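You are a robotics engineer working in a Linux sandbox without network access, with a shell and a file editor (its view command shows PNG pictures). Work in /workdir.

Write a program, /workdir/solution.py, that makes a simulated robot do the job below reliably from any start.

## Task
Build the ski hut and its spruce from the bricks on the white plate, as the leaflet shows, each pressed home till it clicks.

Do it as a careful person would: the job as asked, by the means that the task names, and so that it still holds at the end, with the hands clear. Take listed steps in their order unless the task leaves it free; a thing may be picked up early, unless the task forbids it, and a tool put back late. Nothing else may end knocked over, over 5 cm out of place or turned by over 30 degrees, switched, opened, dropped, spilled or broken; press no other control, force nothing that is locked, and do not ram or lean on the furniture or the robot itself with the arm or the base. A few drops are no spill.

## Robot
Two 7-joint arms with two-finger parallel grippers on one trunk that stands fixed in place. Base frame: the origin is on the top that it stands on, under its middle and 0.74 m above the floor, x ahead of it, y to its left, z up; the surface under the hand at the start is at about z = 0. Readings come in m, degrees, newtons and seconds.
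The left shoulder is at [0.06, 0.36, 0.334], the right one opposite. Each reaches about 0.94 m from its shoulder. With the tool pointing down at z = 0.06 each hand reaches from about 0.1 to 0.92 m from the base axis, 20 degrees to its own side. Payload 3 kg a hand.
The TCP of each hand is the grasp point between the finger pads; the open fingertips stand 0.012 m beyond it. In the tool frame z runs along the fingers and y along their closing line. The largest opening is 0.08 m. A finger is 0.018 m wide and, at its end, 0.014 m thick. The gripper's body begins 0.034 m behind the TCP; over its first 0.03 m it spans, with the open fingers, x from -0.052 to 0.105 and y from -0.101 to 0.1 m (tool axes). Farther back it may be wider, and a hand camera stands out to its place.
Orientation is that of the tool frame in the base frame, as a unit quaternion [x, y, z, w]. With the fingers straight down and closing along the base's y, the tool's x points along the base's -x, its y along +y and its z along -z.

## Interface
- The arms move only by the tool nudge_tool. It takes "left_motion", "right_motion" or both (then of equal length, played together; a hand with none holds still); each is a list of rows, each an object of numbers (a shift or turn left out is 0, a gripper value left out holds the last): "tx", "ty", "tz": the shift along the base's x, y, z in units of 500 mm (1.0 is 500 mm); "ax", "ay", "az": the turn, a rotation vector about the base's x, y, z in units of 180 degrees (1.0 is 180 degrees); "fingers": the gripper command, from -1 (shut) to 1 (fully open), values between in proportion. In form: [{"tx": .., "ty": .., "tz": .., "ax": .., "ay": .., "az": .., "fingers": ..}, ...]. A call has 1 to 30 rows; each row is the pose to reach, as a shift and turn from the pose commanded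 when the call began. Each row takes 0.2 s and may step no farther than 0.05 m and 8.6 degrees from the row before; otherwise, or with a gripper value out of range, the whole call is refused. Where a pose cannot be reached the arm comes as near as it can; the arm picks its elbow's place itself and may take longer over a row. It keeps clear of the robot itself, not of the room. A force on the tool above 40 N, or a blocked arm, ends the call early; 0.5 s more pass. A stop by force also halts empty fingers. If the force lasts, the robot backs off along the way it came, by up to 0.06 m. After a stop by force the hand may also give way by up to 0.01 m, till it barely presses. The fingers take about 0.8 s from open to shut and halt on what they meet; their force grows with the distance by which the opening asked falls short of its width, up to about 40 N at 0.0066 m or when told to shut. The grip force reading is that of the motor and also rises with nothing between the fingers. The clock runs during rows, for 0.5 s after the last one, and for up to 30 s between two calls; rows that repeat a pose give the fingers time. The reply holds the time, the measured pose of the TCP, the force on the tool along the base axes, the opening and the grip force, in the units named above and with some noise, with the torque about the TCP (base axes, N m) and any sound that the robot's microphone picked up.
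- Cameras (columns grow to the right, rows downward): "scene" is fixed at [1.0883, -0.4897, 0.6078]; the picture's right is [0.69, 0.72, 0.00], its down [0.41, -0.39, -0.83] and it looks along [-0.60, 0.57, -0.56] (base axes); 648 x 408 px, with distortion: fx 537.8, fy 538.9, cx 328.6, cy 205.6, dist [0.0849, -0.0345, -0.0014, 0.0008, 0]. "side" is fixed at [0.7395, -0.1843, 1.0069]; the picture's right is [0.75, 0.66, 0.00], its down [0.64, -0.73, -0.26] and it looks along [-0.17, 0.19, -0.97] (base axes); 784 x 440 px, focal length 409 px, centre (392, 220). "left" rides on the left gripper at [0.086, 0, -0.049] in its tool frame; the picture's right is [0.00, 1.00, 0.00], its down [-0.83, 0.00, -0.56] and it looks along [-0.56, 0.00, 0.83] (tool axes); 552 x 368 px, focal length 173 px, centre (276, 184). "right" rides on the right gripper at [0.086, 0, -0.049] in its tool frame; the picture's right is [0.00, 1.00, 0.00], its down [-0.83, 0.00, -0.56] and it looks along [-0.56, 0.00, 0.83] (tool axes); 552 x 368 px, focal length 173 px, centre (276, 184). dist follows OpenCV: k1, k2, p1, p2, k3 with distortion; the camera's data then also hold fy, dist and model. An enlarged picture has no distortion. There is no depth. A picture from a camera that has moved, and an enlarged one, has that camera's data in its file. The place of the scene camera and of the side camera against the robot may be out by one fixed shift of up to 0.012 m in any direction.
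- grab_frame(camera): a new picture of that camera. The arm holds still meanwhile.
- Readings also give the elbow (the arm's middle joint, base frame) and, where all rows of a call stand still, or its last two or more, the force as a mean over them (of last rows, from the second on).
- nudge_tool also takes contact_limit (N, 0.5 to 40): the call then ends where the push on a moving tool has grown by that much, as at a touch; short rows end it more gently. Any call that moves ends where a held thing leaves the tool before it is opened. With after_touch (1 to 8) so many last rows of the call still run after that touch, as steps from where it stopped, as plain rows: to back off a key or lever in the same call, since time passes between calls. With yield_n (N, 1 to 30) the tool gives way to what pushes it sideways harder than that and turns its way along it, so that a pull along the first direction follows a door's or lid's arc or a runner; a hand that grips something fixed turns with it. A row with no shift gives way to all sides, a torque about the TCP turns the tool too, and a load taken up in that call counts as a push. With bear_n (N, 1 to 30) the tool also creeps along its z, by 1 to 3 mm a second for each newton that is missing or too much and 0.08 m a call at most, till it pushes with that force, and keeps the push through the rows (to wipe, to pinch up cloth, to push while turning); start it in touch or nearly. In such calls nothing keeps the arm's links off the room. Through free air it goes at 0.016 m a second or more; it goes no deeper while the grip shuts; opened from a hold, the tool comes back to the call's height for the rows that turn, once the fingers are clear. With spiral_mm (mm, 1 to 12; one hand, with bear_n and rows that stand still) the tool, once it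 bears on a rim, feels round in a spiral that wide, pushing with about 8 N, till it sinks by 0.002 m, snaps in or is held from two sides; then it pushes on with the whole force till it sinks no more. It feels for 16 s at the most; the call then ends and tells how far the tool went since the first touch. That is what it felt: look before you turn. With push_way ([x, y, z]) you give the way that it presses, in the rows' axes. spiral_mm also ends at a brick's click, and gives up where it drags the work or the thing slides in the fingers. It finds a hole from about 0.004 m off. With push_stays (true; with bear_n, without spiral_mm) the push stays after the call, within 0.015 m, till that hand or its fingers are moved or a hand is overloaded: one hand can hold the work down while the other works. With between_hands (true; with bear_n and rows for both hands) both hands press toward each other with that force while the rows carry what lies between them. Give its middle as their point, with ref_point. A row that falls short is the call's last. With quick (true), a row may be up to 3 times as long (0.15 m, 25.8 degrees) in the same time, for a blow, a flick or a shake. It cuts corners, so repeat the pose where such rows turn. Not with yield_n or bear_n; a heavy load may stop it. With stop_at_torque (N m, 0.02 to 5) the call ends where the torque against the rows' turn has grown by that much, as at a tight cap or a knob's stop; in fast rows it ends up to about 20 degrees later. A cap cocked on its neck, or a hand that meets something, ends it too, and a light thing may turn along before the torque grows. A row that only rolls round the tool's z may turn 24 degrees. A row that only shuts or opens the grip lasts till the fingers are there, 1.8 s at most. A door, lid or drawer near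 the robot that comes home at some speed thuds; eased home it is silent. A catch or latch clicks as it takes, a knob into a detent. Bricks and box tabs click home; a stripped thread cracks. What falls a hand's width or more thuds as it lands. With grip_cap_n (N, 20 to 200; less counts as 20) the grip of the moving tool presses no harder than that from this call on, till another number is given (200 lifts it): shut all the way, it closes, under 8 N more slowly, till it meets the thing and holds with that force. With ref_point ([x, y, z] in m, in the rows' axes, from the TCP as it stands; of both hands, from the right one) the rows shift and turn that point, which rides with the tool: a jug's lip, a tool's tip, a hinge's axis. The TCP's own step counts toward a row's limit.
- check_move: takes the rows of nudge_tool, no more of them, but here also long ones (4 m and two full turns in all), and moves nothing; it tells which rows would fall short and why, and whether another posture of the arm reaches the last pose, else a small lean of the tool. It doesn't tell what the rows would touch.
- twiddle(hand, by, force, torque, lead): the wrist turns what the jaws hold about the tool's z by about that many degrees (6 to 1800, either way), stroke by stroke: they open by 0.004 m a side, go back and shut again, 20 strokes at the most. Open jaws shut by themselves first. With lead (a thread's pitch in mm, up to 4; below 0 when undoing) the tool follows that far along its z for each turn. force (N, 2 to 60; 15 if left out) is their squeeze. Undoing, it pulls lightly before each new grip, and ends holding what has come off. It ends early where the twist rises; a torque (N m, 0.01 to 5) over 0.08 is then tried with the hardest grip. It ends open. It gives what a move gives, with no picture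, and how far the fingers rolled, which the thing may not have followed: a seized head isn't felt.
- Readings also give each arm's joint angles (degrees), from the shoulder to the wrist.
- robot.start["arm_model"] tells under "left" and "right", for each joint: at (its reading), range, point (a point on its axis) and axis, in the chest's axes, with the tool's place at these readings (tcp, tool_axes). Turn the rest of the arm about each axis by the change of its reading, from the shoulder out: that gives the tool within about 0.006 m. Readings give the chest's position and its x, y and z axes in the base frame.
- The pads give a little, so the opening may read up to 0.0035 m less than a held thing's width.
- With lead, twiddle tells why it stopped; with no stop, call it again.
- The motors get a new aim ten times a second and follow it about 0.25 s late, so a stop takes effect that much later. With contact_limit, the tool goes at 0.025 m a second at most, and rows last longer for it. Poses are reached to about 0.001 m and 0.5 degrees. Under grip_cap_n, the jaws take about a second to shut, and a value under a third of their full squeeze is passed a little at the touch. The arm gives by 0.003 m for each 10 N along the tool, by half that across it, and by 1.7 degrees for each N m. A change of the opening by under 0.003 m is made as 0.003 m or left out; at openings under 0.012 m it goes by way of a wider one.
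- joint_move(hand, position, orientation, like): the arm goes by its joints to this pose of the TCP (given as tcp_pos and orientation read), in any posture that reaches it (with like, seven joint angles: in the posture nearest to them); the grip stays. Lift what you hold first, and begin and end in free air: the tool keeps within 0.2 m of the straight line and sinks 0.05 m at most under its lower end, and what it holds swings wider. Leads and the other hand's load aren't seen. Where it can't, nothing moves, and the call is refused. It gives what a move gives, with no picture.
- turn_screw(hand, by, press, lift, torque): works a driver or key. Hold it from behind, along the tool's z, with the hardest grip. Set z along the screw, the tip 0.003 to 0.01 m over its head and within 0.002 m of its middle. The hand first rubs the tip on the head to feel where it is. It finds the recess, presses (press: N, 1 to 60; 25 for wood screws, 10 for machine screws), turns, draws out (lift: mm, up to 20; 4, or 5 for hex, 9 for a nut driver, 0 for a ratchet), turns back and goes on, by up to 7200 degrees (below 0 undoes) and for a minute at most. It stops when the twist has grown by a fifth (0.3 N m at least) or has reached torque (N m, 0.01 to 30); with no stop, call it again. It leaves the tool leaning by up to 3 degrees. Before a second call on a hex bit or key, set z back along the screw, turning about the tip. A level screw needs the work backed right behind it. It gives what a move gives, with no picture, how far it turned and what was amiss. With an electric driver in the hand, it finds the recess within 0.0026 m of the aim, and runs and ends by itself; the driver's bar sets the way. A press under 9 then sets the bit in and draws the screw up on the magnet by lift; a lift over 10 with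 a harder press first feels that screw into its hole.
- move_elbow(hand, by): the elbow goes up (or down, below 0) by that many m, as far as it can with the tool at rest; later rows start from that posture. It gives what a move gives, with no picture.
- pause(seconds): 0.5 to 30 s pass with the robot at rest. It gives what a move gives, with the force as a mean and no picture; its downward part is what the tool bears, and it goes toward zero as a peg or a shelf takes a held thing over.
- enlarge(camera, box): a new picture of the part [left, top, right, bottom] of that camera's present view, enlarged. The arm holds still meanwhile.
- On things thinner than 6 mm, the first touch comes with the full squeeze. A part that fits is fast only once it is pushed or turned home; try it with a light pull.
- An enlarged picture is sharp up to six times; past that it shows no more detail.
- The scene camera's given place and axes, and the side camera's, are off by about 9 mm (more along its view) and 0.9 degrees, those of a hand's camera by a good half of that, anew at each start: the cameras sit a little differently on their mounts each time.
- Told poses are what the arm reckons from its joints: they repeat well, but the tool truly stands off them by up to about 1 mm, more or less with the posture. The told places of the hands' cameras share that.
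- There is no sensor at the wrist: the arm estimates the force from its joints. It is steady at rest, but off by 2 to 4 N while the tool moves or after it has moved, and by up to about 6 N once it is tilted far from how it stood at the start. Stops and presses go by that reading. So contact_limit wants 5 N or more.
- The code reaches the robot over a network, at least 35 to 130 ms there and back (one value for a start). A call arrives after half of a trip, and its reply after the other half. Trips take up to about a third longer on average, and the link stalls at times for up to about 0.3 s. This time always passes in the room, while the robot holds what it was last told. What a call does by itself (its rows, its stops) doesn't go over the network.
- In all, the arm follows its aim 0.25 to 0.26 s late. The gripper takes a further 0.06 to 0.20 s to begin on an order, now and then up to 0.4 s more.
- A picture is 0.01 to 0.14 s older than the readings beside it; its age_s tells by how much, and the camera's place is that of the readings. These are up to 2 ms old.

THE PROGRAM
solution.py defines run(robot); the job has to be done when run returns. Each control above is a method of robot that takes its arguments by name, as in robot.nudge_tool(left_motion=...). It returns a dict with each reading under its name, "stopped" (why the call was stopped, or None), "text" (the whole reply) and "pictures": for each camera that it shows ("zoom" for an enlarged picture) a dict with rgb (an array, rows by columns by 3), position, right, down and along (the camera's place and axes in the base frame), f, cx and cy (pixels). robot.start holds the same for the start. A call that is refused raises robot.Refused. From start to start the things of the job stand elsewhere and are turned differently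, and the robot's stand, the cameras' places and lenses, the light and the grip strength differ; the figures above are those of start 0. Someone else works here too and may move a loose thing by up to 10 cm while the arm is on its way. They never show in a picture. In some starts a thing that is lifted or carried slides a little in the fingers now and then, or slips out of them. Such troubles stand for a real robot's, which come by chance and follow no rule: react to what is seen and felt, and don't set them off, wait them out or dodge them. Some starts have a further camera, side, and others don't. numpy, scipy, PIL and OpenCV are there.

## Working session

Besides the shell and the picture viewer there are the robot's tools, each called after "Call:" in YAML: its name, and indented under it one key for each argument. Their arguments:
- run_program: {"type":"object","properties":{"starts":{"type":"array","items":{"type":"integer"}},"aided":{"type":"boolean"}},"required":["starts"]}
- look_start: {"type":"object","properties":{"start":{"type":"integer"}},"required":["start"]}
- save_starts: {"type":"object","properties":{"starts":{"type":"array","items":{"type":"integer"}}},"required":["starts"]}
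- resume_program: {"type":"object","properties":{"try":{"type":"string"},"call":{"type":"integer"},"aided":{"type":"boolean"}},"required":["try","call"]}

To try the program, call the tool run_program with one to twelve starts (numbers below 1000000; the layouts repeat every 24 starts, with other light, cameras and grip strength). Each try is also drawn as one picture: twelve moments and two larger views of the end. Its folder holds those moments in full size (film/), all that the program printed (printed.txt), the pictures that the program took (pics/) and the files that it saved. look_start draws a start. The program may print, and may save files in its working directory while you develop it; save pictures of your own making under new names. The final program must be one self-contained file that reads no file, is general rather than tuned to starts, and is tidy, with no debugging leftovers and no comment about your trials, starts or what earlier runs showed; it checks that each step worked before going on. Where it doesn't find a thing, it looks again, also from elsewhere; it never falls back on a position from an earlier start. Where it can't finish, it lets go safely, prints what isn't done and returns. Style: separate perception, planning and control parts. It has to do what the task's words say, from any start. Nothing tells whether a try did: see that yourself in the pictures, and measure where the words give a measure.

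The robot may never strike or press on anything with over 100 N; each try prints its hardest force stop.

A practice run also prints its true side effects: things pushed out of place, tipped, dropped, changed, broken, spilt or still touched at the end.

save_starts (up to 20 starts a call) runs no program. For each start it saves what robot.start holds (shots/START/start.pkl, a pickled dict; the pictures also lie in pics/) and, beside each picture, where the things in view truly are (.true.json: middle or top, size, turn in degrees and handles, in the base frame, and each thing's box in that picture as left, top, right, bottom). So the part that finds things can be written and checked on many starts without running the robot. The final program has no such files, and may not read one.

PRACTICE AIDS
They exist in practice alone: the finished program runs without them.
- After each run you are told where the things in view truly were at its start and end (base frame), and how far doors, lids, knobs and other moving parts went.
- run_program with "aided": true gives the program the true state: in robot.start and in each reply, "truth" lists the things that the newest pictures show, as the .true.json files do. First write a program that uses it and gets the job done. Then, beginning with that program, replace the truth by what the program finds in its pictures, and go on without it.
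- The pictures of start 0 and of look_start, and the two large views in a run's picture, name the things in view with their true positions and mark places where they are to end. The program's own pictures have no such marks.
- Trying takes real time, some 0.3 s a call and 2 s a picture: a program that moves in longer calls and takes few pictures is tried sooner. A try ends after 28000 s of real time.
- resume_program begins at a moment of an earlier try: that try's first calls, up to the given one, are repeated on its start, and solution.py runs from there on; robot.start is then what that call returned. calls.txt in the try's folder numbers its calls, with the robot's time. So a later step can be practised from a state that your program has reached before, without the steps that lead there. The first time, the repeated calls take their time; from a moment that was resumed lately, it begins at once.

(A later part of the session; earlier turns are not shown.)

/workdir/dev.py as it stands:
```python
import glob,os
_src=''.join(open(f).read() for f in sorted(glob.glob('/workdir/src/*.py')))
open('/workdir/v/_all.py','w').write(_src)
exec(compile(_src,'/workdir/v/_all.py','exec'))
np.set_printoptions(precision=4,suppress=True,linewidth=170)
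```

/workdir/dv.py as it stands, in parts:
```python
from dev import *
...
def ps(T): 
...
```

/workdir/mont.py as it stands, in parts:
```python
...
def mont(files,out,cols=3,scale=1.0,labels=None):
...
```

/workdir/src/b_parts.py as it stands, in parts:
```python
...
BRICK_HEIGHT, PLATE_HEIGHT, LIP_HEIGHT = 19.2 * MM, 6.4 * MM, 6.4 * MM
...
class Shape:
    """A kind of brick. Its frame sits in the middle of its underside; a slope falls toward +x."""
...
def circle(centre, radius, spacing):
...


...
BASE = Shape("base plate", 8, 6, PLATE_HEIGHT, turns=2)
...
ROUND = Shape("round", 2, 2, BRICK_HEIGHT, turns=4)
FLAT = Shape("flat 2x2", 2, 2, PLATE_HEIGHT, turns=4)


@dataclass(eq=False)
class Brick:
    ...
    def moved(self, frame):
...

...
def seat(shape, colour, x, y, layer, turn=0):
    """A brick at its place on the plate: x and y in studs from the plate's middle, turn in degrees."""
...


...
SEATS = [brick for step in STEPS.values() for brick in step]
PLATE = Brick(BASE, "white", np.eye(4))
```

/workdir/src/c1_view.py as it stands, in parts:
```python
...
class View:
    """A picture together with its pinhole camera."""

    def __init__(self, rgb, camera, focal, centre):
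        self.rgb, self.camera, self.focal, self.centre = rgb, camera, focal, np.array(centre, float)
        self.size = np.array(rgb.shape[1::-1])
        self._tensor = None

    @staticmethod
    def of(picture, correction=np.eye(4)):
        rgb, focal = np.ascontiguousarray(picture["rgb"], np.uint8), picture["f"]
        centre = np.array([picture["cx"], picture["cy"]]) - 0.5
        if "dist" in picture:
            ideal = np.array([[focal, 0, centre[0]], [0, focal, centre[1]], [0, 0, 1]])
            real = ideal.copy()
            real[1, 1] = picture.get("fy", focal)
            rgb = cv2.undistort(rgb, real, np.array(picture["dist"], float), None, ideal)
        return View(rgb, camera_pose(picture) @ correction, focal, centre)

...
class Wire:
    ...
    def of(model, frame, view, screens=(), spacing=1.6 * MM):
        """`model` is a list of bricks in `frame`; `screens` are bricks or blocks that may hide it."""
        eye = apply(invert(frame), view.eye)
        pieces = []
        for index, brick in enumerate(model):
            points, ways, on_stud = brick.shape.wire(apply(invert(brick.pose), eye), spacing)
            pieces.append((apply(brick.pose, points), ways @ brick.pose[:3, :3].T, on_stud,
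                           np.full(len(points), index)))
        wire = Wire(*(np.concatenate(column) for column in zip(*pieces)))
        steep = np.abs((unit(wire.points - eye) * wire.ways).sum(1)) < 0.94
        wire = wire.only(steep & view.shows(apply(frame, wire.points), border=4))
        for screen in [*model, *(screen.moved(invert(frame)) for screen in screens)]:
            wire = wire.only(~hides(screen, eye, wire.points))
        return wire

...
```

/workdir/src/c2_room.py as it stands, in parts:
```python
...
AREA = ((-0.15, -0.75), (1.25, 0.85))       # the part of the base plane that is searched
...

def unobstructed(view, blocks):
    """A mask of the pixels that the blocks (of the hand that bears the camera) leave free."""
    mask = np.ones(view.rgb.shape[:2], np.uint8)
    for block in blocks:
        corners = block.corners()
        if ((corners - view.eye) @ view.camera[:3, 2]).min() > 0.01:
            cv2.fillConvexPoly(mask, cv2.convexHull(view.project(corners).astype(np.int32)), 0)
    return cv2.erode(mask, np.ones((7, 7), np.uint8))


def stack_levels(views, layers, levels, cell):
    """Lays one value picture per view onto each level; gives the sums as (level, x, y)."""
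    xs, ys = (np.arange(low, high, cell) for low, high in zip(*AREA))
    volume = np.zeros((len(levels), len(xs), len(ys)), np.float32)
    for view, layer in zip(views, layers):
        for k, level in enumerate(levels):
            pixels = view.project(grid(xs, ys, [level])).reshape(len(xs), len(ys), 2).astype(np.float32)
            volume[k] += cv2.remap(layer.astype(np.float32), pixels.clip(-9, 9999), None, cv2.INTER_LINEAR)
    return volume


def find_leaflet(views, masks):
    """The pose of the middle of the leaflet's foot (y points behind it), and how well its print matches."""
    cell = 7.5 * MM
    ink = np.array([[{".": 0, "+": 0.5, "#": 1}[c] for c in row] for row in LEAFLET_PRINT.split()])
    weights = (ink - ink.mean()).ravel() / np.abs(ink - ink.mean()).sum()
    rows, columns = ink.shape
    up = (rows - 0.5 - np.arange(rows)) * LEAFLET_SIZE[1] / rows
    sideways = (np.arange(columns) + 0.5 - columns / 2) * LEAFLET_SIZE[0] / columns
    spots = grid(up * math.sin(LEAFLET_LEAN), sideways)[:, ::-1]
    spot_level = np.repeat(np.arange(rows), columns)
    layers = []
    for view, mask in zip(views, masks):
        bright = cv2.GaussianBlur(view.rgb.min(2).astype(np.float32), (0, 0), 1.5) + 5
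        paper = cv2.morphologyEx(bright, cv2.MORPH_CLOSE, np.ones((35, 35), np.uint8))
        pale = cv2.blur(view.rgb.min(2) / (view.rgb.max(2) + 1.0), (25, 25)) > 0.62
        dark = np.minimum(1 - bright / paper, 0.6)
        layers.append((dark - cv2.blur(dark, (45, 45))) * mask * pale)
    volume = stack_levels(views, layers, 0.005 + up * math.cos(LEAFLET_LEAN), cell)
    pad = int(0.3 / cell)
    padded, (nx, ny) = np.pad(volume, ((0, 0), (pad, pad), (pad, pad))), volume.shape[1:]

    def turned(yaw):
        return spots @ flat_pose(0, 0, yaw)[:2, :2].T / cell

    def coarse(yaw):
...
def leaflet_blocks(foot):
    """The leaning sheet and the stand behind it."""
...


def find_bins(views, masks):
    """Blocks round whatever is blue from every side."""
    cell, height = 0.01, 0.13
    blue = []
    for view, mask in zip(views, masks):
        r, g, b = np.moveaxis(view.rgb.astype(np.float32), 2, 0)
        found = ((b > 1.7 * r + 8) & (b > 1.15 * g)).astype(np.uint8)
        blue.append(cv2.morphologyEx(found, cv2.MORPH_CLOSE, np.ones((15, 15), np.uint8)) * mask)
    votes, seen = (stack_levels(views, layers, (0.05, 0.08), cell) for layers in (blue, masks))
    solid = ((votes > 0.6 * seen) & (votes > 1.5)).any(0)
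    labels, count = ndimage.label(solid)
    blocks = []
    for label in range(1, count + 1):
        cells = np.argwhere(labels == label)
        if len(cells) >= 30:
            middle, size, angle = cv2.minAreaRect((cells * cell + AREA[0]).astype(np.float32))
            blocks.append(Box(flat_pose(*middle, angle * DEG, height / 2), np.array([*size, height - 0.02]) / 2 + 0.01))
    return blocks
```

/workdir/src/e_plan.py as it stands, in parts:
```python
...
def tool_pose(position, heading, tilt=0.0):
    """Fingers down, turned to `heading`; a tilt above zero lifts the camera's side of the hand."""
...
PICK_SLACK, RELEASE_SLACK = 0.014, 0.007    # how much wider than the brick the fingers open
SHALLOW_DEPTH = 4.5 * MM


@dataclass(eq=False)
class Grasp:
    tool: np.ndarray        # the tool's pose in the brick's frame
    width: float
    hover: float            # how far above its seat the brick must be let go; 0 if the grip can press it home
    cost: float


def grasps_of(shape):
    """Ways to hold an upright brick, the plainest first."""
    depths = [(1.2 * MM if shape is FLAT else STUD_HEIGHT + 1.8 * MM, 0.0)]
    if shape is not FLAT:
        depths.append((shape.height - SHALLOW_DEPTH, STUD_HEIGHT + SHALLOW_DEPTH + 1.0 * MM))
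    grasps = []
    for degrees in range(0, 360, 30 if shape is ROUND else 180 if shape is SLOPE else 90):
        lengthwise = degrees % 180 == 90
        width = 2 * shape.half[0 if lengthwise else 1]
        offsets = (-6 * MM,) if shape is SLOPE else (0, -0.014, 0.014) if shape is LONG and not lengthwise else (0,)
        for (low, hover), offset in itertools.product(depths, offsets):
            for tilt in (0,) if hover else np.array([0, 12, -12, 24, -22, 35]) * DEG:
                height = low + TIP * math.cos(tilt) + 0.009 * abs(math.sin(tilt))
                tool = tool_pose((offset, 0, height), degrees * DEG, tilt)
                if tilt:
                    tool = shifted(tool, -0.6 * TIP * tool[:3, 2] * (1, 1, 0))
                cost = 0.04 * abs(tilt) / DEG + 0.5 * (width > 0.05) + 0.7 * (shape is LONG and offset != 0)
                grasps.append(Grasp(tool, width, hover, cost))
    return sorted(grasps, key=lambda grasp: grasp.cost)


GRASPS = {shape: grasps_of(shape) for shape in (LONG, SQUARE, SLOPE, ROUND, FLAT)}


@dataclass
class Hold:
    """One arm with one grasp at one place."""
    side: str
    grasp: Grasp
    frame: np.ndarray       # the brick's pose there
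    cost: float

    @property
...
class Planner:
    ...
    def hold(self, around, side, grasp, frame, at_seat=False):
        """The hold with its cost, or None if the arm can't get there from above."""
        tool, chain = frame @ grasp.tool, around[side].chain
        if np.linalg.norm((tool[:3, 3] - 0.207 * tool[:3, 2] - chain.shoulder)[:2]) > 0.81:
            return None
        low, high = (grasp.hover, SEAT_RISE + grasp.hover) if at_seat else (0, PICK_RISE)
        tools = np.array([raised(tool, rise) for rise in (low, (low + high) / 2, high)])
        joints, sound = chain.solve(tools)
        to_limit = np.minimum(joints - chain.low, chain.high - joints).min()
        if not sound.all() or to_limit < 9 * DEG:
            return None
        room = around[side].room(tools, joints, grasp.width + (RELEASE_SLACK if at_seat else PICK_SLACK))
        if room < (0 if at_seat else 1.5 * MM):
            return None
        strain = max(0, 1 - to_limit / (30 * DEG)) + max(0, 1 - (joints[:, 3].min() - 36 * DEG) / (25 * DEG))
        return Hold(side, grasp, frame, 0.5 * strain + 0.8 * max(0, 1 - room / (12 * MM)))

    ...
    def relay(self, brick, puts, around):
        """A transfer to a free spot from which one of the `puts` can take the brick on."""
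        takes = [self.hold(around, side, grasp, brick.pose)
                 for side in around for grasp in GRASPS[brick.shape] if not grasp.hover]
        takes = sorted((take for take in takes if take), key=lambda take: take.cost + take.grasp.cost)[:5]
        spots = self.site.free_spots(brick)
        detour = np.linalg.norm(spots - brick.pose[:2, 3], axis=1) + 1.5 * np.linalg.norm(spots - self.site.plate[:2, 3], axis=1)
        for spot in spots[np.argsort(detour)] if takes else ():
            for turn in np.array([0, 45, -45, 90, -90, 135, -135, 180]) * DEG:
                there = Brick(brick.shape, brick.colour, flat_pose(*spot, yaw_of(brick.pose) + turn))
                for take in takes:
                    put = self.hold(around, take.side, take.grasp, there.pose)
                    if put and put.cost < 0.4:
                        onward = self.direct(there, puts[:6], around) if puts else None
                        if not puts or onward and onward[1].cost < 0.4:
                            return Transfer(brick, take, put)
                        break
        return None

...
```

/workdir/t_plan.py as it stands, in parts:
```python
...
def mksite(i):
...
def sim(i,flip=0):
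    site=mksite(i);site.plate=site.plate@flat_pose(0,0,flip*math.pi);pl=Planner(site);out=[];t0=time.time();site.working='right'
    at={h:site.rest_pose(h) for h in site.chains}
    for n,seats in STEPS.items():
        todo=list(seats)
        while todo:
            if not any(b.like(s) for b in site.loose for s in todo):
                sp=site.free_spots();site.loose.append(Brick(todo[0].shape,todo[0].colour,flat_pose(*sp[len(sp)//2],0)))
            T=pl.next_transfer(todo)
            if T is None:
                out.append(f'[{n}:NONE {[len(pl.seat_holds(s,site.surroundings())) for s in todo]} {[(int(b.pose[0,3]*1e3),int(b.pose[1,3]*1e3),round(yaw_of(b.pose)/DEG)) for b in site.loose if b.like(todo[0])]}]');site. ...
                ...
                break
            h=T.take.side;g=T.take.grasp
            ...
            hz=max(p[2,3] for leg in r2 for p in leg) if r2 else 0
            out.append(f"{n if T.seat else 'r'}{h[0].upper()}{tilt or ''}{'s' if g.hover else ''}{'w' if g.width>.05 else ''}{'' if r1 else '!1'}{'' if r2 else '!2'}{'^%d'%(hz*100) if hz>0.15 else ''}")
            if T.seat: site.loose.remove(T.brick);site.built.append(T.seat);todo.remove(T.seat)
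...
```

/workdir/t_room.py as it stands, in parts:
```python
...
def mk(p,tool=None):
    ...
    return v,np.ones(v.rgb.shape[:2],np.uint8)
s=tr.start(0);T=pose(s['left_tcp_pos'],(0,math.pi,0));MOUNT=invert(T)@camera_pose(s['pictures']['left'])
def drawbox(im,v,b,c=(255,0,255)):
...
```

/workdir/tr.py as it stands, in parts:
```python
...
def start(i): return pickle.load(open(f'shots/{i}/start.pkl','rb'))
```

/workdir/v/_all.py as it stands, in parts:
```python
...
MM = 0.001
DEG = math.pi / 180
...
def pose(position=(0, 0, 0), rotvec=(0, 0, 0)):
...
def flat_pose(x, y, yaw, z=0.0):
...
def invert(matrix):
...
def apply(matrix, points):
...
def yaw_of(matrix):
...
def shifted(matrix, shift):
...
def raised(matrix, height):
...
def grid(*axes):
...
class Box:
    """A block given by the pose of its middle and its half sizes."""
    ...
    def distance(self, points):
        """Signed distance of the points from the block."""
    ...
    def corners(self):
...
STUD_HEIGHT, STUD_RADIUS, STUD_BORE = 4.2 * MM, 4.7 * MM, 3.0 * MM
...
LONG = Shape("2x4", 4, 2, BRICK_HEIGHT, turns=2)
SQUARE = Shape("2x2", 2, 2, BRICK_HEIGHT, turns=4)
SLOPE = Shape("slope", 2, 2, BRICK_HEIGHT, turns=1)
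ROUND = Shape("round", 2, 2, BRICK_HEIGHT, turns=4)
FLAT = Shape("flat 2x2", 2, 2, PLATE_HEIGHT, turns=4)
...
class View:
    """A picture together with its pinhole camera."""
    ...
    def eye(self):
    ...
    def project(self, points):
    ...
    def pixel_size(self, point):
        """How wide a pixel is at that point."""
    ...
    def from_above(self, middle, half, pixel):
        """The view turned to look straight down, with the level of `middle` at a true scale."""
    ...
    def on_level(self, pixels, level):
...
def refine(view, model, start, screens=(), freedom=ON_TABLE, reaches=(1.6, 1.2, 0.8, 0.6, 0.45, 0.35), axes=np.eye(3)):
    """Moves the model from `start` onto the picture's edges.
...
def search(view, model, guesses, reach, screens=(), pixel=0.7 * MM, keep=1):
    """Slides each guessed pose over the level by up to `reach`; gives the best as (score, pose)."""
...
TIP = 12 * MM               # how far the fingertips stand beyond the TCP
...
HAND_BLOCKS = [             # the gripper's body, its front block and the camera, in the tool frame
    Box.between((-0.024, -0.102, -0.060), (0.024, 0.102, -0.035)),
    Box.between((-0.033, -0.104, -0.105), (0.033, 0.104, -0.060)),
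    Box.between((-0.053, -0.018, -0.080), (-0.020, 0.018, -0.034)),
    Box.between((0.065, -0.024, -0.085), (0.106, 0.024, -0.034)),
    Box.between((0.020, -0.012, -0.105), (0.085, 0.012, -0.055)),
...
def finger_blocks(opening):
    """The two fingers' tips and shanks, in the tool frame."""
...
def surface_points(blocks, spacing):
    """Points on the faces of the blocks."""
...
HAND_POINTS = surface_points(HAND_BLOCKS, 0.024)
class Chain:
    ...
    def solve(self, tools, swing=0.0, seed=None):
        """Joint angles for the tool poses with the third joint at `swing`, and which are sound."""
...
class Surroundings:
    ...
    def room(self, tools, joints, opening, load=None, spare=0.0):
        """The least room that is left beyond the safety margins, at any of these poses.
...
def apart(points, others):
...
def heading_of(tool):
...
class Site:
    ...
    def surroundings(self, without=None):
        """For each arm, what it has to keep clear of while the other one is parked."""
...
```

```bash
cd /workdir && python - <<'EOF'
s=open('src/e_plan.py').read()
a=s.index('@dataclass(eq=False)\nclass Grasp:');b=s.index('@dataclass\nclass Hold:')
s=s[:a]+'''@dataclass(eq=False)
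class Grasp:
    tool: np.ndarray        # the tool's pose in the brick's frame
    width: float
    cost: float
    hover: float = 0.0      # how far above its seat the brick must be let go; 0 if the grip can press it home
    askew: bool = False     # the fingers aren't square to the brick, which turns as they shut


def grasp_of(shape, degrees, tilt, low, offset=0.0, **kind):
    """Fingers that close along the brick's y turned by `degrees`, with their lowest edge `low` above its foot."""
    tool = tool_pose((offset, 0, low + TIP * math.cos(tilt) + 0.009 * abs(math.sin(tilt))), degrees * DEG, tilt)
    tool = shifted(tool, -0.6 * TIP * tool[:3, 2] * (1, 1, 0))
    width = np.ptp(shape.corners @ tool[:3, 1])
    cost = 0.04 * abs(tilt) / DEG + 0.5 * (width > 0.05) + 0.7 * (shape is LONG and offset != 0)
    return Grasp(tool, width, cost, **kind)


def grasps_of(shape):
    """Ways to hold an upright brick by two opposite walls, the plainest first."""
    grasps = []
    for degrees in range(0, 360, 30 if shape is ROUND else 180 if shape is SLOPE else 90):
        offsets = (-6 * MM,) if shape is SLOPE else (0, -0.014, 0.014) if shape is LONG and degrees % 180 == 0 else (0,)
        for offset in offsets:
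            low = 1.2 * MM if shape is FLAT else STUD_HEIGHT + 1.8 * MM
            grasps += [grasp_of(shape, degrees, tilt, low, offset) for tilt in TILTS]
            if shape is not FLAT:
                grasps.append(grasp_of(shape, degrees, 0, shape.height - SHALLOW_DEPTH, offset,
                                       hover=STUD_HEIGHT + SHALLOW_DEPTH + 1.0 * MM))
    return sorted(grasps, key=lambda grasp: grasp.cost)


def askew_grasps_of(shape):
    """Ways to get hold of a brick whose walls can't be faced squarely."""
    grasps = []
    for degrees, tilt in itertools.product(range(0, 360, 15), TILTS):
        grasp = grasp_of(shape, degrees, tilt, 1.5 * MM, askew=True)
        off_square = abs((degrees + 90) % 180 - 90) if shape in (LONG, SLOPE) else abs((degrees + 45) % 90 - 45)
        grasp.cost += 1 + 0.02 * off_square
        if off_square and grasp.width < 0.07:
            grasps.append(grasp)
    return sorted(grasps, key=lambda grasp: grasp.cost)


SHAPES = (LONG, SQUARE, SLOPE, ROUND, FLAT)
GRASPS = {shape: grasps_of(shape) for shape in SHAPES}
ASKEW_GRASPS = {shape: askew_grasps_of(shape) for shape in SHAPES}


'''+s[b:]
s=s.replace("SHALLOW_DEPTH = 4.5 * MM\n","SHALLOW_DEPTH = 4.5 * MM\nTILTS = np.array([0, 12, -12, 24, -22, 35]) * DEG\nWIDEST = 0.08\n")
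s=s.replace("grasp.width + (RELEASE_SLACK if at_seat else PICK_SLACK))","min(WIDEST, grasp.width + (RELEASE_SLACK if at_seat else PICK_SLACK)))")
s=s.replace('''        takes = [self.hold(around, side, grasp, brick.pose)
                 for side in around for grasp in GRASPS[brick.shape] if not grasp.hover]
        takes = sorted((take for take in takes if take), key=lambda take: take.cost + take.grasp.cost)[:5]
''','''        takes = []
        for grasps in (GRASPS[brick.shape], ASKEW_GRASPS[brick.shape]):
            takes = takes or list(filter(None, (self.hold(around, side, grasp, brick.pose)
                                                for side in around for grasp in grasps if not grasp.hover)))
        takes = sorted(takes, key=lambda take: take.cost + take.grasp.cost)[:5]
''')
open('src/e_plan.py','w').write(s)
s=open('t_plan.py').read()
s=s.replace("{'s' if g.hover else ''}","{'s' if g.hover else ''}{'k' if g.askew else ''}")
open('t_plan.py','w').write(s)
EOF
export OMP_NUM_THREADS=1; (timeout 550 python t_plan.py 0 1 2 3 4 5 6 7 8 9 10 11 > v/p1.txt 2>&1 &  timeout 550 python t_plan.py 12 13 14 15 16 17 18 19 20 21 22 23 > v/p2.txt 2>&1; wait); cat v/p1.txt v/p2.txt | python -c "
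import sys,re
for l in sys.stdin:
    print(l.split()[0], re.findall(r'\[\d+:NONE.*?\)\]\]|\S*k\S*|\S*!\S*',l), l.split()[-1])"
```

```text
0 ['rR12k'] 5
1 ['rL35kw'] 4
2 ['rR35kw', 'rRk'] 5
3 ['[9:NONE [10] [(225, 274, 62)]]'] 4
4 ['rL35k', 'rRk', '[10:NONE [18] [(167, 262, -131)]]'] 6
5 ['rRk', 'rLk', '[10:NONE [17] [(213, 281, 50)]]'] 5
6 ['rLk', 'rL24k'] 6
7 [] 3
8 [] 3
9 ['rR24k'] 5
10 ['[3:NONE [6] [(783, 246, -154)]]', 'rR12k'] 4
11 ['[8:NONE [0] [(798, -216, 176)]]', '[10:NONE [0, 0] [(374, 57, -49), (329, -2, 40)]]'] 5
12 ['[6:NONE [2] [(192, 303, -121)]]', 'rRk'] 4
13 [] 4
14 [] 4
15 ['[7:NONE [24] [(834, 196, 85)]]', '[10:NONE [23] [(179, 314, 25)]]'] 4
16 ['rL12kw', '[6:NONE [0] [(263, 231, 180)]]', 'rR12k'] 6
17 ['rR12k', 'rR24k'] 5
18 ['rR12k'] 4
19 ['[6:NONE [4] [(149, 264, 131)]]', 'rL12k'] 4
20 ['[4:NONE [16] [(55, -236, -26)]]', 'rR12k', 'rL24k'] 8
21 [] 3
22 ['[8:NONE [0] [(605, -72, -128)]]'] 5
23 ['[3:NONE [6] [(796, 233, -18)]]', 'rRk', 'rR35k!2', 'rL24k'] 5
```

```bash
cd /workdir && cat > t_dbg.py <<'EOF'
from t_plan import *
import dev
src=open('v/_all.py').read()
def terms(S,tools,joints,opening):
    chain=S.chain;fingers=finger_blocks(opening)
    tips = np.concatenate([block.corners() for block in fingers])
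    body, tips = (np.einsum("nab,kb->nka", tools[:, :3, :3], p) + tools[:, None, :3, 3] for p in (HAND_POINTS, tips))
    hand, balls = np.concatenate([body, tips], 1), chain.balls(joints)
    moving, own = chain.ball_link >= 2, chain.ball_link <= 1
    r={}
    for k,b in enumerate(S.blocks):
        r[f'hand-b{k}']=b.distance(hand).min()-.012;d=(b.distance(balls[:, moving]) - chain.ball_radius[moving]).min(0);r[f'ball{d.argmin()+7}-b{k}']=d.min()-.005
    r['own']=(apart(hand[:, ::3], balls[:, own]) - chain.ball_radius[own]).min() - 15 * MM
    c,ra=S.other_arm
    r['hand-other']=(apart(hand[:, ::3], c[None]) - ra).min() - 25 * MM
    d=(apart(balls, c[None]) - ra - chain.ball_radius[:, None]).min(0);r['ball%d-o%d'%np.unravel_index(d.argmin(),d.shape)]=d.min()-.015
    return sorted((round(v*1000),k) for k,v in r.items())[:3]
def why(i,x,y):
    site=mksite(i);b=min(site.loose,key=lambda b:np.linalg.norm(b.pose[:2,3]-(x/1e3,y/1e3)));ar=site.surroundings(without=b);res=[]
    for side in ar:
        for g in GRASPS[b.shape]+ASKEW_GRASPS[b.shape]:
            if g.hover: continue
            tools=np.array([raised(b.pose@g.tool,h) for h in (0,.03,.06)]);q,ok=ar[side].chain.solve(tools)
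            if ok.all(): res.append((round(ar[side].room(tools,q,min(.08,g.width+.014))*1000),side,round(heading_of(tools[0])/DEG),round(math.degrees(math.asin(g.tool[2,0]))),terms(ar[side],tools,q,g.width+.014)))
    print(i,b,x,y)
    for r in sorted(res,reverse=True)[:2]: print('   ',r)
if __name__=='__main__':
  for a in [(3,225,274),(4,167,262),(5,213,281),(12,192,303),(15,179,314),(19,149,264),(20,55,-236),(10,783,246),(15,834,196),(23,796,233)]: why(*a)
EOF
OMP_NUM_THREADS=1 python t_dbg.py
```

```text
3 green 2x4 225 274
    (-15, 'right', -103, 35, [(-15, 'hand-b3'), (-4, 'hand-b8'), (-1, 'hand-b4')])
    (-17, 'right', 77, -22, [(-17, 'hand-b3'), (-13, 'hand-b8'), (-5, 'hand-b4')])
4 green slope 167 262
    (-4, 'right', 109, -12, [(-4, 'hand-b3'), (2, 'ball19-o0'), (6, 'hand-b4')])
    (-4, 'right', 94, -22, [(-4, 'ball9-b1'), (-3, 'hand-b2'), (6, 'ball15-o0')])
5 green slope 213 281
    (-11, 'right', -10, 24, [(-11, 'ball16-o0'), (-10, 'hand-b9'), (-9, 'hand-b8')])
    (-16, 'right', -100, 35, [(-16, 'hand-b3'), (-10, 'hand-b8'), (-4, 'hand-b4')])
12 red slope 192 303
    (-19, 'right', -16, 35, [(-19, 'ball21-b8'), (-15, 'hand-b3'), (-13, 'hand-b9')])
    (-20, 'right', -46, 35, [(-20, 'hand-b8'), (-17, 'ball16-o0'), (-11, 'hand-b9')])
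15 green slope 179 314
    (-27, 'right', -35, 35, [(-27, 'hand-b3'), (-23, 'ball16-o0'), (-18, 'hand-b9')])
    (-29, 'right', 100, -22, [(-29, 'hand-b3'), (-26, 'ball16-o0'), (-17, 'hand-b4')])
19 red slope 149 264
    (-7, 'right', 86, -22, [(-7, 'hand-b3'), (-6, 'ball9-b1'), (-5, 'hand-b2')])
    (-13, 'right', -94, 35, [(-13, 'hand-b3'), (-3, 'hand-b2'), (-2, 'hand-b4')])
20 brown 2x4 55 -236
    (-10, 'left', -71, -22, [(-11, 'hand-b5'), (-7, 'ball15-b1'), (3, 'hand-b6')])
    (-22, 'left', 49, 35, [(-22, 'ball16-o2'), (-22, 'hand-b6'), (-13, 'ball12-b1')])
10 brown 2x2 783 246
    (-16, 'left', 11, 0, [(-16, 'ball23-b10'), (-15, 'hand-b8'), (-9, 'hand-b9')])
    (-17, 'left', -94, 35, [(-17, 'hand-b8'), (-4, 'hand-b10'), (30, 'hand-b9')])
15 grey 2x2 834 196
    (-4, 'left', 70, -22, [(-4, 'hand-b10'), (9, 'hand-b8'), (28, 'ball9-b8')])
    (-5, 'left', 55, -22, [(-5, 'hand-b10'), (2, 'hand-b8'), (38, 'ball23-b10')])
23 brown 2x2 796 233
    (-5, 'left', -93, 35, [(-5, 'hand-b10'), (0, 'hand-b8'), (47, 'hand-b9')])
    (-5, 'left', -93, 24, [(-5, 'hand-b10'), (-2, 'hand-b8'), (30, 'ball22-b10')])
```

```bash
cd /workdir && python - <<'EOF'
s=open('src/c2_room.py').read()
a=s.index('def find_bins')
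s=s[:a]+'''def find_bins(views, masks):
    """Blocks round whatever stands on the table and is blue from every side."""
    cell, height, flare = 0.008, 0.115, 0.016
    blue = []
    for view, mask in zip(views, masks):
        r, g, b = np.moveaxis(view.rgb.astype(np.float32), 2, 0)
        found = ((b > 1.7 * r + 8) & (b > 1.15 * g)).astype(np.uint8)
        found = cv2.morphologyEx(found, cv2.MORPH_CLOSE, np.ones((9, 9), np.uint8))
        blue.append(ndimage.binary_fill_holes(found) * mask)
    votes, seen = (stack_levels(views, layers, (0.005, 0.05, 0.09), cell) for layers in (blue, masks))
    labels, count = ndimage.label((votes > 0.7 * seen).all(0) & (votes.sum(0) > 3.5))
    blocks = []
    for label in range(1, count + 1):
        cells = np.argwhere(labels == label)
        if len(cells) >= 30:
            middle, size, angle = cv2.minAreaRect((cells * cell + AREA[0]).astype(np.float32))
            blocks.append(Box(flat_pose(*middle, angle * DEG, height / 2), np.array([*size, height]) / 2 + (flare, flare, 0)))
    return blocks


'''
open('src/c2_room.py','w').write(s)
EOF
cat > src/c3_bricks.py <<'EOF'
# ======================================================================================
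# Perception: finding and naming the bricks
# ======================================================================================

KINDS = {(seat.shape, seat.colour) for seat in SEATS}
TRUSTED = 0.5               # the least quality of a fit that is taken for a brick


def log_colour(rgb):
    """Brightness, redness and blueness, on a scale where a change of the light is a shift."""
    r, g, b = np.moveaxis(np.log(np.asarray(rgb, np.float32) + 6), -1, 0)
    return np.stack([(r + g + b) / 3, r - g, b - g], -1)


def outline(view, solids, grow=0):
    """A mask of the pixels that the bricks or blocks cover."""
    mask = np.zeros(view.rgb.shape[:2], np.uint8)
    for solid in solids:
        if isinstance(solid, Box):
            corners = surface_points([solid], 0.1)
        else:
            corners = apply(solid.pose, np.vstack([solid.shape.corners, solid.shape.crown]))
        corners = corners[(corners - view.eye) @ view.camera[:3, 2] > 0.01]
        if len(corners) > 2:
            cv2.fillConvexPoly(mask, cv2.convexHull(np.rint(view.project(corners)).astype(np.int32)), 1)
    return cv2.dilate(mask, np.ones((2 * grow + 1,) * 2, np.uint8)) > 0


class TableMap:
    """A wide picture laid onto the table: where something lies that hasn't the wood's colour."""
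    CELL = 2.5 * MM

    def __init__(self, view, screens):
        middle, half = np.array([*view.eye[:2], 0.01]), min(0.55, 1.45 * view.eye[2] + 0.05)
        self.view = view.from_above(middle, half, self.CELL)
        free = np.repeat(np.uint8(255) * ~outline(view, screens, grow=2)[..., None], 3, 2)
        free[[0, -1]] = free[:, [0, -1]] = 0
        self.seen = View(free, view.camera, view.focal, view.centre).from_above(middle, half, self.CELL).rgb[..., 0] > 250
        self.colour = log_colour(cv2.GaussianBlur(self.view.rgb, (0, 0), 0.8))
        self.wood = self._wood()
        wooden = self.seen & (np.linalg.norm(self.colour[..., 1:] - self.wood[1:], axis=2) < 0.17)
        weight = cv2.blur(np.float32(wooden), (41, 41))
        ground = cv2.blur(self.colour * wooden[..., None], (41, 41)) / np.maximum(weight, 1e-3)[..., None]
        self.contrast = self.colour - ground
        self.on_table = weight > 0.4 * np.maximum(cv2.blur(np.float32(self.seen), (41, 41)), 0.3)
        odd = np.hypot(np.linalg.norm(self.contrast[..., 1:], axis=2) / 0.13, np.maximum(self.contrast[..., 0], 0) / 0.5)
        self.odd = self.seen & self.on_table & (odd > 1)

    def _wood(self):
        """The commonest dull yellow colour."""
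        colours = self.colour[self.seen]
        edges = np.arange(-0.6, 0.61, 0.02)
        counts = ndimage.gaussian_filter(np.histogram2d(colours[:, 1], colours[:, 2], (edges, edges))[0], 2)
        expected = np.exp(-((grid(edges[:-1], edges[:-1]) - (0.08, -0.24)) ** 2).sum(1) / 0.15 ** 2 / 2)
        tint = grid(edges[:-1], edges[:-1])[(counts.ravel() * expected).argmax()] + 0.01
        alike = colours[np.linalg.norm(colours[:, 1:] - tint, axis=1) < 0.08]
        return np.median(alike, 0) if len(alike) else np.array([5.0, *tint])

    def explain(self, solids):
        self.odd &= ~outline(self.view, solids, grow=3)

    def next_spot(self):
        """The middle of the next patch that could be a brick, which is then struck off; or None."""
        share = cv2.blur(np.float32(self.odd), (11, 11)) - 0.6 * cv2.blur(np.float32(self.odd), (41, 41))
        _, peak, _, pixel = cv2.minMaxLoc(cv2.GaussianBlur(share, (0, 0), 1.5))
        if peak < 0.3:
            return None
        self.odd &= cv2.circle(np.zeros(self.odd.shape, np.uint8), pixel, 8, 1, -1) == 0
        return self.view.on_level(pixel, 0.01)

    def plate_guesses(self):
        """Poses of pale patches with about the plate's size, the likeliest first."""
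        pale = self.seen & (self.contrast[..., 2] > 0.07) & (self.contrast[..., 0] > 0.05)
        pale = cv2.morphologyEx(np.uint8(pale), cv2.MORPH_CLOSE, np.ones((5, 5), np.uint8))
        pale = cv2.morphologyEx(pale, cv2.MORPH_OPEN, cv2.getStructuringElement(cv2.MORPH_ELLIPSE, (17, 17)))
        guesses = []
        for contour in cv2.findContours(pale, cv2.RETR_EXTERNAL, cv2.CHAIN_APPROX_NONE)[0]:
            middle, size, angle = cv2.minAreaRect(contour)
            misfit = np.abs(np.sort(size)[::-1] * self.CELL - 2 * BASE.half).sum()
            if misfit < 0.07:
                yaw = -(angle + (0 if size[0] > size[1] else 90)) * DEG
                guesses.append((misfit, flat_pose(*self.view.on_level(middle, 0.01)[:2], yaw)))
        return [guess for _, guess in sorted(guesses, key=lambda entry: entry[0])]


def colour_of(view, brick, screens=()):
    """The name of the brick's colour, judged against the wood round it."""
    inside = ndimage.binary_erosion(outline(view, [brick]), iterations=2) & ~outline(view, screens)
    margin = int(0.02 / view.pixel_size(brick.pose[:3, 3]))
    around = outline(view, [brick], margin) & ~outline(view, [brick, *screens], margin // 4)
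    if inside.sum() < 20 or around.sum() < 20:
        return None
    colours = log_colour(view.rgb[inside]) - np.median(log_colour(view.rgb[around]), 0)
    vivid = np.linalg.norm(colours[:, 1:] - (-0.08, 0.24), axis=1)
    light, red, blue = np.median(colours[vivid >= np.median(vivid)], 0)
    if red < -0.4:
        return "green"
    if red > 0.75:
        return "red"
    if blue < -0.45:
        return "yellow"
    if red > 0.08:
        return "brown"
    return "white" if brick.shape is FLAT else "grey"


def identify(view, spot, screens=(), shapes=SHAPES, reach=0.016):
    """The upright brick that lies near the spot, with the quality of its fit; (None, 0) if there is none."""
    best = None, 0.0
    for shape in shapes:
        model = [Brick(shape, "", np.eye(4))]
        guesses = [flat_pose(*spot[:2], yaw) for yaw in np.arange(0, 360 / shape.turns, 7.5) * DEG]
        for _, guess in search(view, model, guesses, reach + (0.016 if shape is LONG else 0), screens, keep=3):
            fit = refine(view, model, guess, screens)
            quality = fit.quality + (0.04 if shape is LONG else 0)
            if quality > max(best[1], TRUSTED):
                brick = Brick(shape, "", flat_pose(*fit.pose[:2, 3], yaw_of(fit.pose)))
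                brick.colour = colour_of(view, Brick(shape, "", fit.pose), screens)
                if (shape, brick.colour) in KINDS:
                    best = brick, quality
    return best


EOF
python - <<'EOF'
s=open('/workdir/src/e_plan.py').read()
s=s.replace("SHAPES = (LONG, SQUARE, SLOPE, ROUND, FLAT)\n","")
open('/workdir/src/e_plan.py','w').write(s)
s=open('/workdir/src/b_parts.py').read()
s=s.replace('FLAT = Shape("flat 2x2", 2, 2, PLATE_HEIGHT, turns=4)\n','FLAT = Shape("flat 2x2", 2, 2, PLATE_HEIGHT, turns=4)\nSHAPES = (LONG, SQUARE, SLOPE, ROUND, FLAT)\n')
open('/workdir/src/b_parts.py','w').write(s)
EOF
cat > t_blob.py <<'EOF'
from t_plan import *
from t_room import MOUNT,mk,drawbox
ims=[]
for i in (13,20):
    d=pickle.load(open(f'runs/008_start{i}/survey.pkl','rb'));site=mksite(i)
    vs,ms=zip(*[mk(p) for _,p in d['views']]);foot,sc=find_leaflet(vs,ms);bins=find_bins(vs,ms);print(ps(foot),[(ps(b.pose),b.half) for b in bins])
    for v in vs:
        T=v.camera@invert(MOUNT);t=time.time()
        m=TableMap(v,leaflet_blocks(foot)+bins+site.fixtures+[b.moved(T) for b in finger_blocks(.08)+HAND_BLOCKS[:1]])
        g=m.plate_guesses()
        im=m.view.rgb.copy();im[~m.seen]//=3;im[m.odd]=(im[m.odd]//2+(127,0,127))
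        if g: m.explain([PLATE.moved(g[0])])
        n=0
        while (p:=m.next_spot()) is not None:
            cv2.circle(im,tuple(map(int,m.view.project(p))),8,(0,255,255),1);n+=1
        print(n,m.wood,[ps(x) for x in g],ps(site.plate),round(time.time()-t,2))
        ims.append(im)
mont(ims,'v/a.png',4,0.95)
EOF
OMP_NUM_THREADS=1 python t_blob.py
```

```text
(517.50 235.00 0.00 | 0.00 0.00 0.00) [('(934.00 330.00 57.50 | 0.00 0.00 90.00)', array([0.056 , 0.044 , 0.0575])), ('(982.80 352.40 57.50 | 0.00 0.00 26.57)', array([0.0339, 0.0446, 0.0575])), ('(1045.20 367.60 57.50 | 0.00 0.00 26.57)', array([0.0357, 0.0589, 0.0575]))]
30 [ 4.9918  0.1238 -0.2478] [] (504.00 -60.00 0.00 | 0.00 0.00 144.00) 0.06
33 [ 5.0171  0.1224 -0.2445] [] (504.00 -60.00 0.00 | 0.00 0.00 144.00) 0.06
34 [ 5.1249  0.1252 -0.2382] [] (504.00 -60.00 0.00 | 0.00 0.00 144.00) 0.06
30 [ 5.1897  0.1258 -0.2364] ['(490.13 -69.22 0.00 | 0.00 0.00 -34.99)'] (504.00 -60.00 0.00 | 0.00 0.00 144.00) 0.06
(485.00 30.00 0.00 | 0.00 0.00 -90.00) [('(587.66 -455.07 57.50 | 0.00 0.00 83.66)', array([0.1123, 0.0823, 0.0575]))]
64 [ 5.0738  0.0319 -0.1671] [] (319.00 36.00 0.00 | 0.00 0.00 -100.00) 0.09
28 [ 4.9515  0.0328 -0.1699] [] (319.00 36.00 0.00 | 0.00 0.00 -100.00) 0.05
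64 [ 4.9655  0.0552 -0.1727] [] (319.00 36.00 0.00 | 0.00 0.00 -100.00) 0.08
24 [ 4.9725  0.0544 -0.1735] [] (319.00 36.00 0.00 | 0.00 0.00 -100.00) 0.05
```

View /workdir/v/a.png

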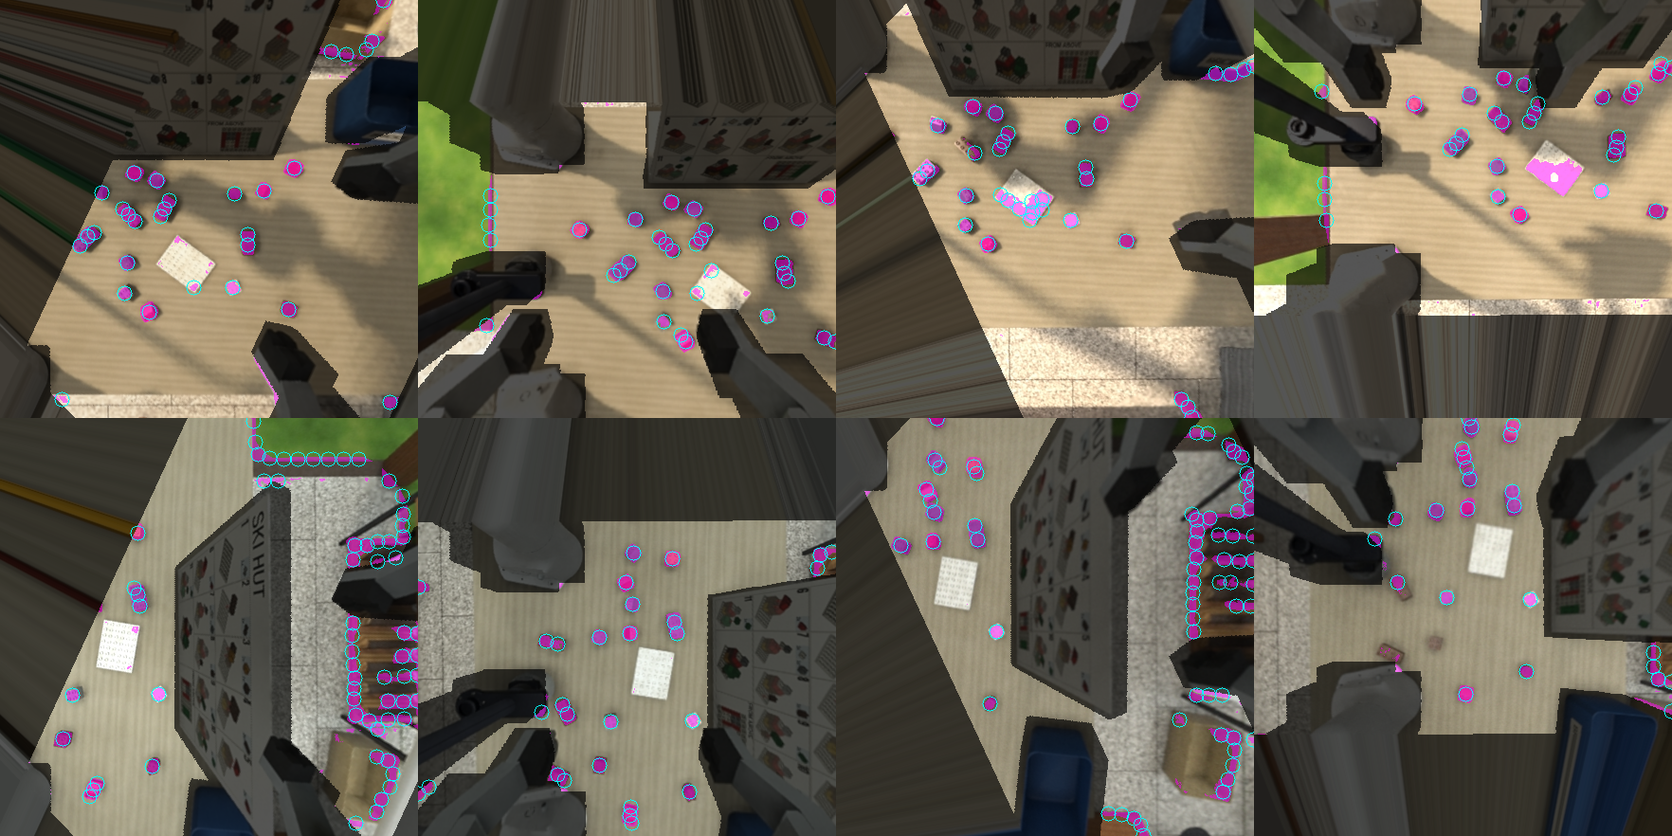

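```bash
cd /workdir && python - <<'EOF'
s=open('src/c2_room.py').read()
a=s.index('def unobstructed');b=s.index('def stack_levels')
s=s[:a]+'''def outline(view, solids, grow=0):
    """A mask of the pixels that the bricks or blocks cover."""
    mask = np.zeros(view.rgb.shape[:2], np.uint8)
    for solid in solids:
        if isinstance(solid, Box):
            corners = surface_points([solid], 0.1)
        else:
            corners = apply(solid.pose, np.vstack([solid.shape.corners, solid.shape.crown]))
        corners = corners[(corners - view.eye) @ view.camera[:3, 2] > 0.01]
        if len(corners) > 2:
            cv2.fillConvexPoly(mask, cv2.convexHull(np.rint(view.project(corners)).astype(np.int32)), 1)
    return cv2.dilate(mask, np.ones((2 * grow + 1,) * 2, np.uint8)) > 0


'''+s[b:]
s=s.replace('''def find_leaflet(views, masks):''','''def find_leaflet(views):''')
s=s.replace('''    for view, mask in zip(views, masks):
        bright''','''    for view in views:
        bright''').replace("* mask * pale)","* pale * ~outline(view, view.screens, 3))")
a=s.index('def find_bins');b=s.index('    votes, seen')
s=s[:a]+'''def find_bins(views, screens):
    """Blocks round whatever stands on the table and is blue from every side."""
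    cell, height, flare = 0.008, 0.115, 0.016
    masks, blue = [~outline(view, [*view.screens, *screens], 3) for view in views], []
    for view, mask in zip(views, masks):
        r, g, b = np.moveaxis(view.rgb.astype(np.float32), 2, 0)
        found = cv2.morphologyEx(np.uint8((b > 1.7 * r + 8) & (b > 1.15 * g)), cv2.MORPH_OPEN, np.ones((3, 3), np.uint8))
        found = cv2.morphologyEx(found, cv2.MORPH_CLOSE, np.ones((9, 9), np.uint8))
        for contour in cv2.findContours(found, cv2.RETR_EXTERNAL, cv2.CHAIN_APPROX_SIMPLE)[0]:
            cv2.fillConvexPoly(found, cv2.convexHull(contour), 1)
        blue.append(found * mask)
'''+s[b:]
s=s.replace("(votes > 0.7 * seen).all(0)","(votes >= 0.7 * seen - 0.05).all(0)")
open('src/c2_room.py','w').write(s)

s=open('src/c1_view.py').read()
s=s.replace('''    """A picture together with its pinhole camera."""

    def __init__(self, rgb, camera, focal, centre):
        self.rgb, self.camera, self.focal, self.centre = rgb, camera, focal, np.array(centre, float)
''','''    """A picture, its pinhole camera, and the blocks of the robot's own hand that screen part of it."""

    def __init__(self, rgb, camera, focal, centre, screens=()):
        self.rgb, self.camera, self.focal, self.centre = rgb, camera, focal, np.array(centre, float)
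        self.screens = list(screens)
''')
s=s.replace("def of(picture, correction=np.eye(4)):","def of(picture, correction=np.eye(4), screens=()):").replace("@ correction, focal, centre)","@ correction, focal, centre, screens)")
s=s.replace("for screen in screens)]:","for screen in [*screens, *view.screens])]:")
open('src/c1_view.py','w').write(s)

s=open('src/c3_bricks.py').read()
a=s.index('def outline');b=s.index('class TableMap')
s=s[:a]+s[b:]
s=s.replace("~outline(view, screens, grow=2)","~outline(view, [*screens, *view.screens], grow=2)")
a=s.index('        wooden = ');b=s.index('    def _wood')
s=s[:a]+'''        light, tint = self.colour[..., 0], np.linalg.norm(self.colour[..., 1:] - self.wood[1:], axis=2)
        rough = cv2.blur(np.abs(light - cv2.GaussianBlur(light, (0, 0), 2)), (5, 5))
        wooden = np.float32(self.seen & (tint < 0.085) & (rough < 0.035) & (light < self.wood[0] + 0.55))
        weight = cv2.blur(wooden, (71, 71))
        ground = (cv2.blur(self.colour * wooden[..., None], (71, 71)) + 0.01 * self.wood) / (weight[..., None] + 0.01)
        self.contrast = self.colour - ground
        self.on_table = cv2.blur(wooden, (37, 37)) > 0.33 * np.maximum(cv2.blur(np.float32(self.seen), (37, 37)), 0.4)
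        odd = np.hypot(np.linalg.norm(self.contrast[..., 1:], axis=2) / 0.1, np.maximum(self.contrast[..., 0], 0) / 0.5)
        self.odd = self.seen & (odd > 1)

'''+s[b:]
s=s.replace("- 0.6 * cv2.blur(np.float32(self.odd), (41, 41))","- 1.3 * cv2.blur(np.float32(self.odd), (41, 41))")
s=s.replace("cv2.minMaxLoc(cv2.GaussianBlur(share, (0, 0), 1.5))","cv2.minMaxLoc(cv2.GaussianBlur(share, (0, 0), 1.5) * self.on_table * self.untried)")
s=s.replace("        self.odd &= cv2.circle(np.zeros(self.odd.shape, np.uint8), pixel, 8, 1, -1) == 0\n","        cv2.circle(self.untried, pixel, 9, 0, -1)\n")
s=s.replace("        self.odd = self.seen & (odd > 1)\n","        self.odd = self.seen & (odd > 1)\n        self.untried = np.ones(odd.shape, np.uint8)\n")
s=s.replace("(self.contrast[..., 2] > 0.07) & (self.contrast[..., 0] > 0.05)","(self.contrast @ (1 / 0.4, -1 / 0.25, 1 / 0.12) > 0.8)")
open('src/c3_bricks.py','w').write(s)
s=open('t_room.py').read()
a=s.index('def mk');b=s.index("s=tr.start(0)")
s=s[:a]+'''def mk(p):
    v=View.of(p)
    if v.focal<200: v.screens=[b.moved(v.camera@invert(MOUNT)) for b in finger_blocks(0.08)+HAND_BLOCKS[:1]]
    return v
'''+s[b:s.index("if __name__")]
open('t_room.py','w').write(s)
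s=open('t_blob.py').read()
s=s.replace("vs,ms=zip(*[mk(p) for _,p in d['views']]);foot,sc=find_leaflet(vs,ms);bins=find_bins(vs,ms)","vs=[mk(p) for _,p in d['views']];foot,sc=find_leaflet(vs);bins=find_bins(vs,leaflet_blocks(foot))")
s=s.replace("+[b.moved(T) for b in finger_blocks(.08)+HAND_BLOCKS[:1]]","")
open('t_blob.py','w').write(s)
EOF
OMP_NUM_THREADS=1 python t_blob.py
```

```text
(517.50 235.00 0.00 | 0.00 0.00 0.00) [('(917.20 327.60 57.50 | 0.00 0.00 26.57)', array([0.0464, 0.0661, 0.0575])), ('(975.31 363.07 57.50 | 0.00 0.00 39.29)', array([0.0439, 0.081 , 0.0575])), ('(1044.40 369.20 57.50 | 0.00 0.00 26.57)', array([0.0357, 0.0607, 0.0575]))]
29 [ 4.9917  0.1238 -0.2478] ['(501.99 -58.60 0.00 | 0.00 0.00 -36.47)'] (504.00 -60.00 0.00 | 0.00 0.00 144.00) 0.06
30 [ 5.0171  0.1224 -0.2445] ['(497.86 -55.33 0.00 | 0.00 0.00 -36.25)'] (504.00 -60.00 0.00 | 0.00 0.00 144.00) 0.06
39 [ 5.1253  0.1252 -0.2384] ['(506.65 -55.83 0.00 | 0.00 0.00 -36.03)'] (504.00 -60.00 0.00 | 0.00 0.00 144.00) 0.07
51 [ 5.1897  0.1258 -0.2364] ['(491.70 -57.30 0.00 | 0.00 0.00 -36.87)', '(-259.25 -405.65 0.00 | 0.00 0.00 -180.00)', '(728.25 -420.65 0.00 | 0.00 0.00 -180.00)'] (504.00 -60.00 0.00 | 0.00 0.00 144.00) 0.08
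(485.00 30.00 0.00 | 0.00 0.00 -90.00) [('(586.73 -455.77 57.50 | 0.00 0.00 85.91)', array([0.1129, 0.0841, 0.0575]))]
12 [ 5.0742  0.0319 -0.1671] ['(321.63 35.29 0.00 | 0.00 0.00 -99.46)', '(1048.71 -197.30 0.00 | 0.00 0.00 -14.04)'] (319.00 36.00 0.00 | 0.00 0.00 -100.00) 0.04
26 [ 4.9515  0.0328 -0.1699] ['(318.04 42.10 0.00 | 0.00 0.00 -99.46)', '(736.15 402.00 0.00 | 0.00 0.00 -180.00)', '(-191.35 288.25 0.00 | 0.00 0.00 -90.00)'] (319.00 36.00 0.00 | 0.00 0.00 -100.00) 0.05
20 [ 4.9666  0.0552 -0.1727] ['(326.22 29.33 0.00 | 0.00 0.00 -99.78)', '(1030.03 -290.33 0.00 | 0.00 0.00 -11.31)'] (319.00 36.00 0.00 | 0.00 0.00 -100.00) 0.05
32 [ 4.9725  0.0544 -0.1737] ['(320.92 37.82 0.00 | 0.00 0.00 -100.01)'] (319.00 36.00 0.00 | 0.00 0.00 -100.00) 0.06
```

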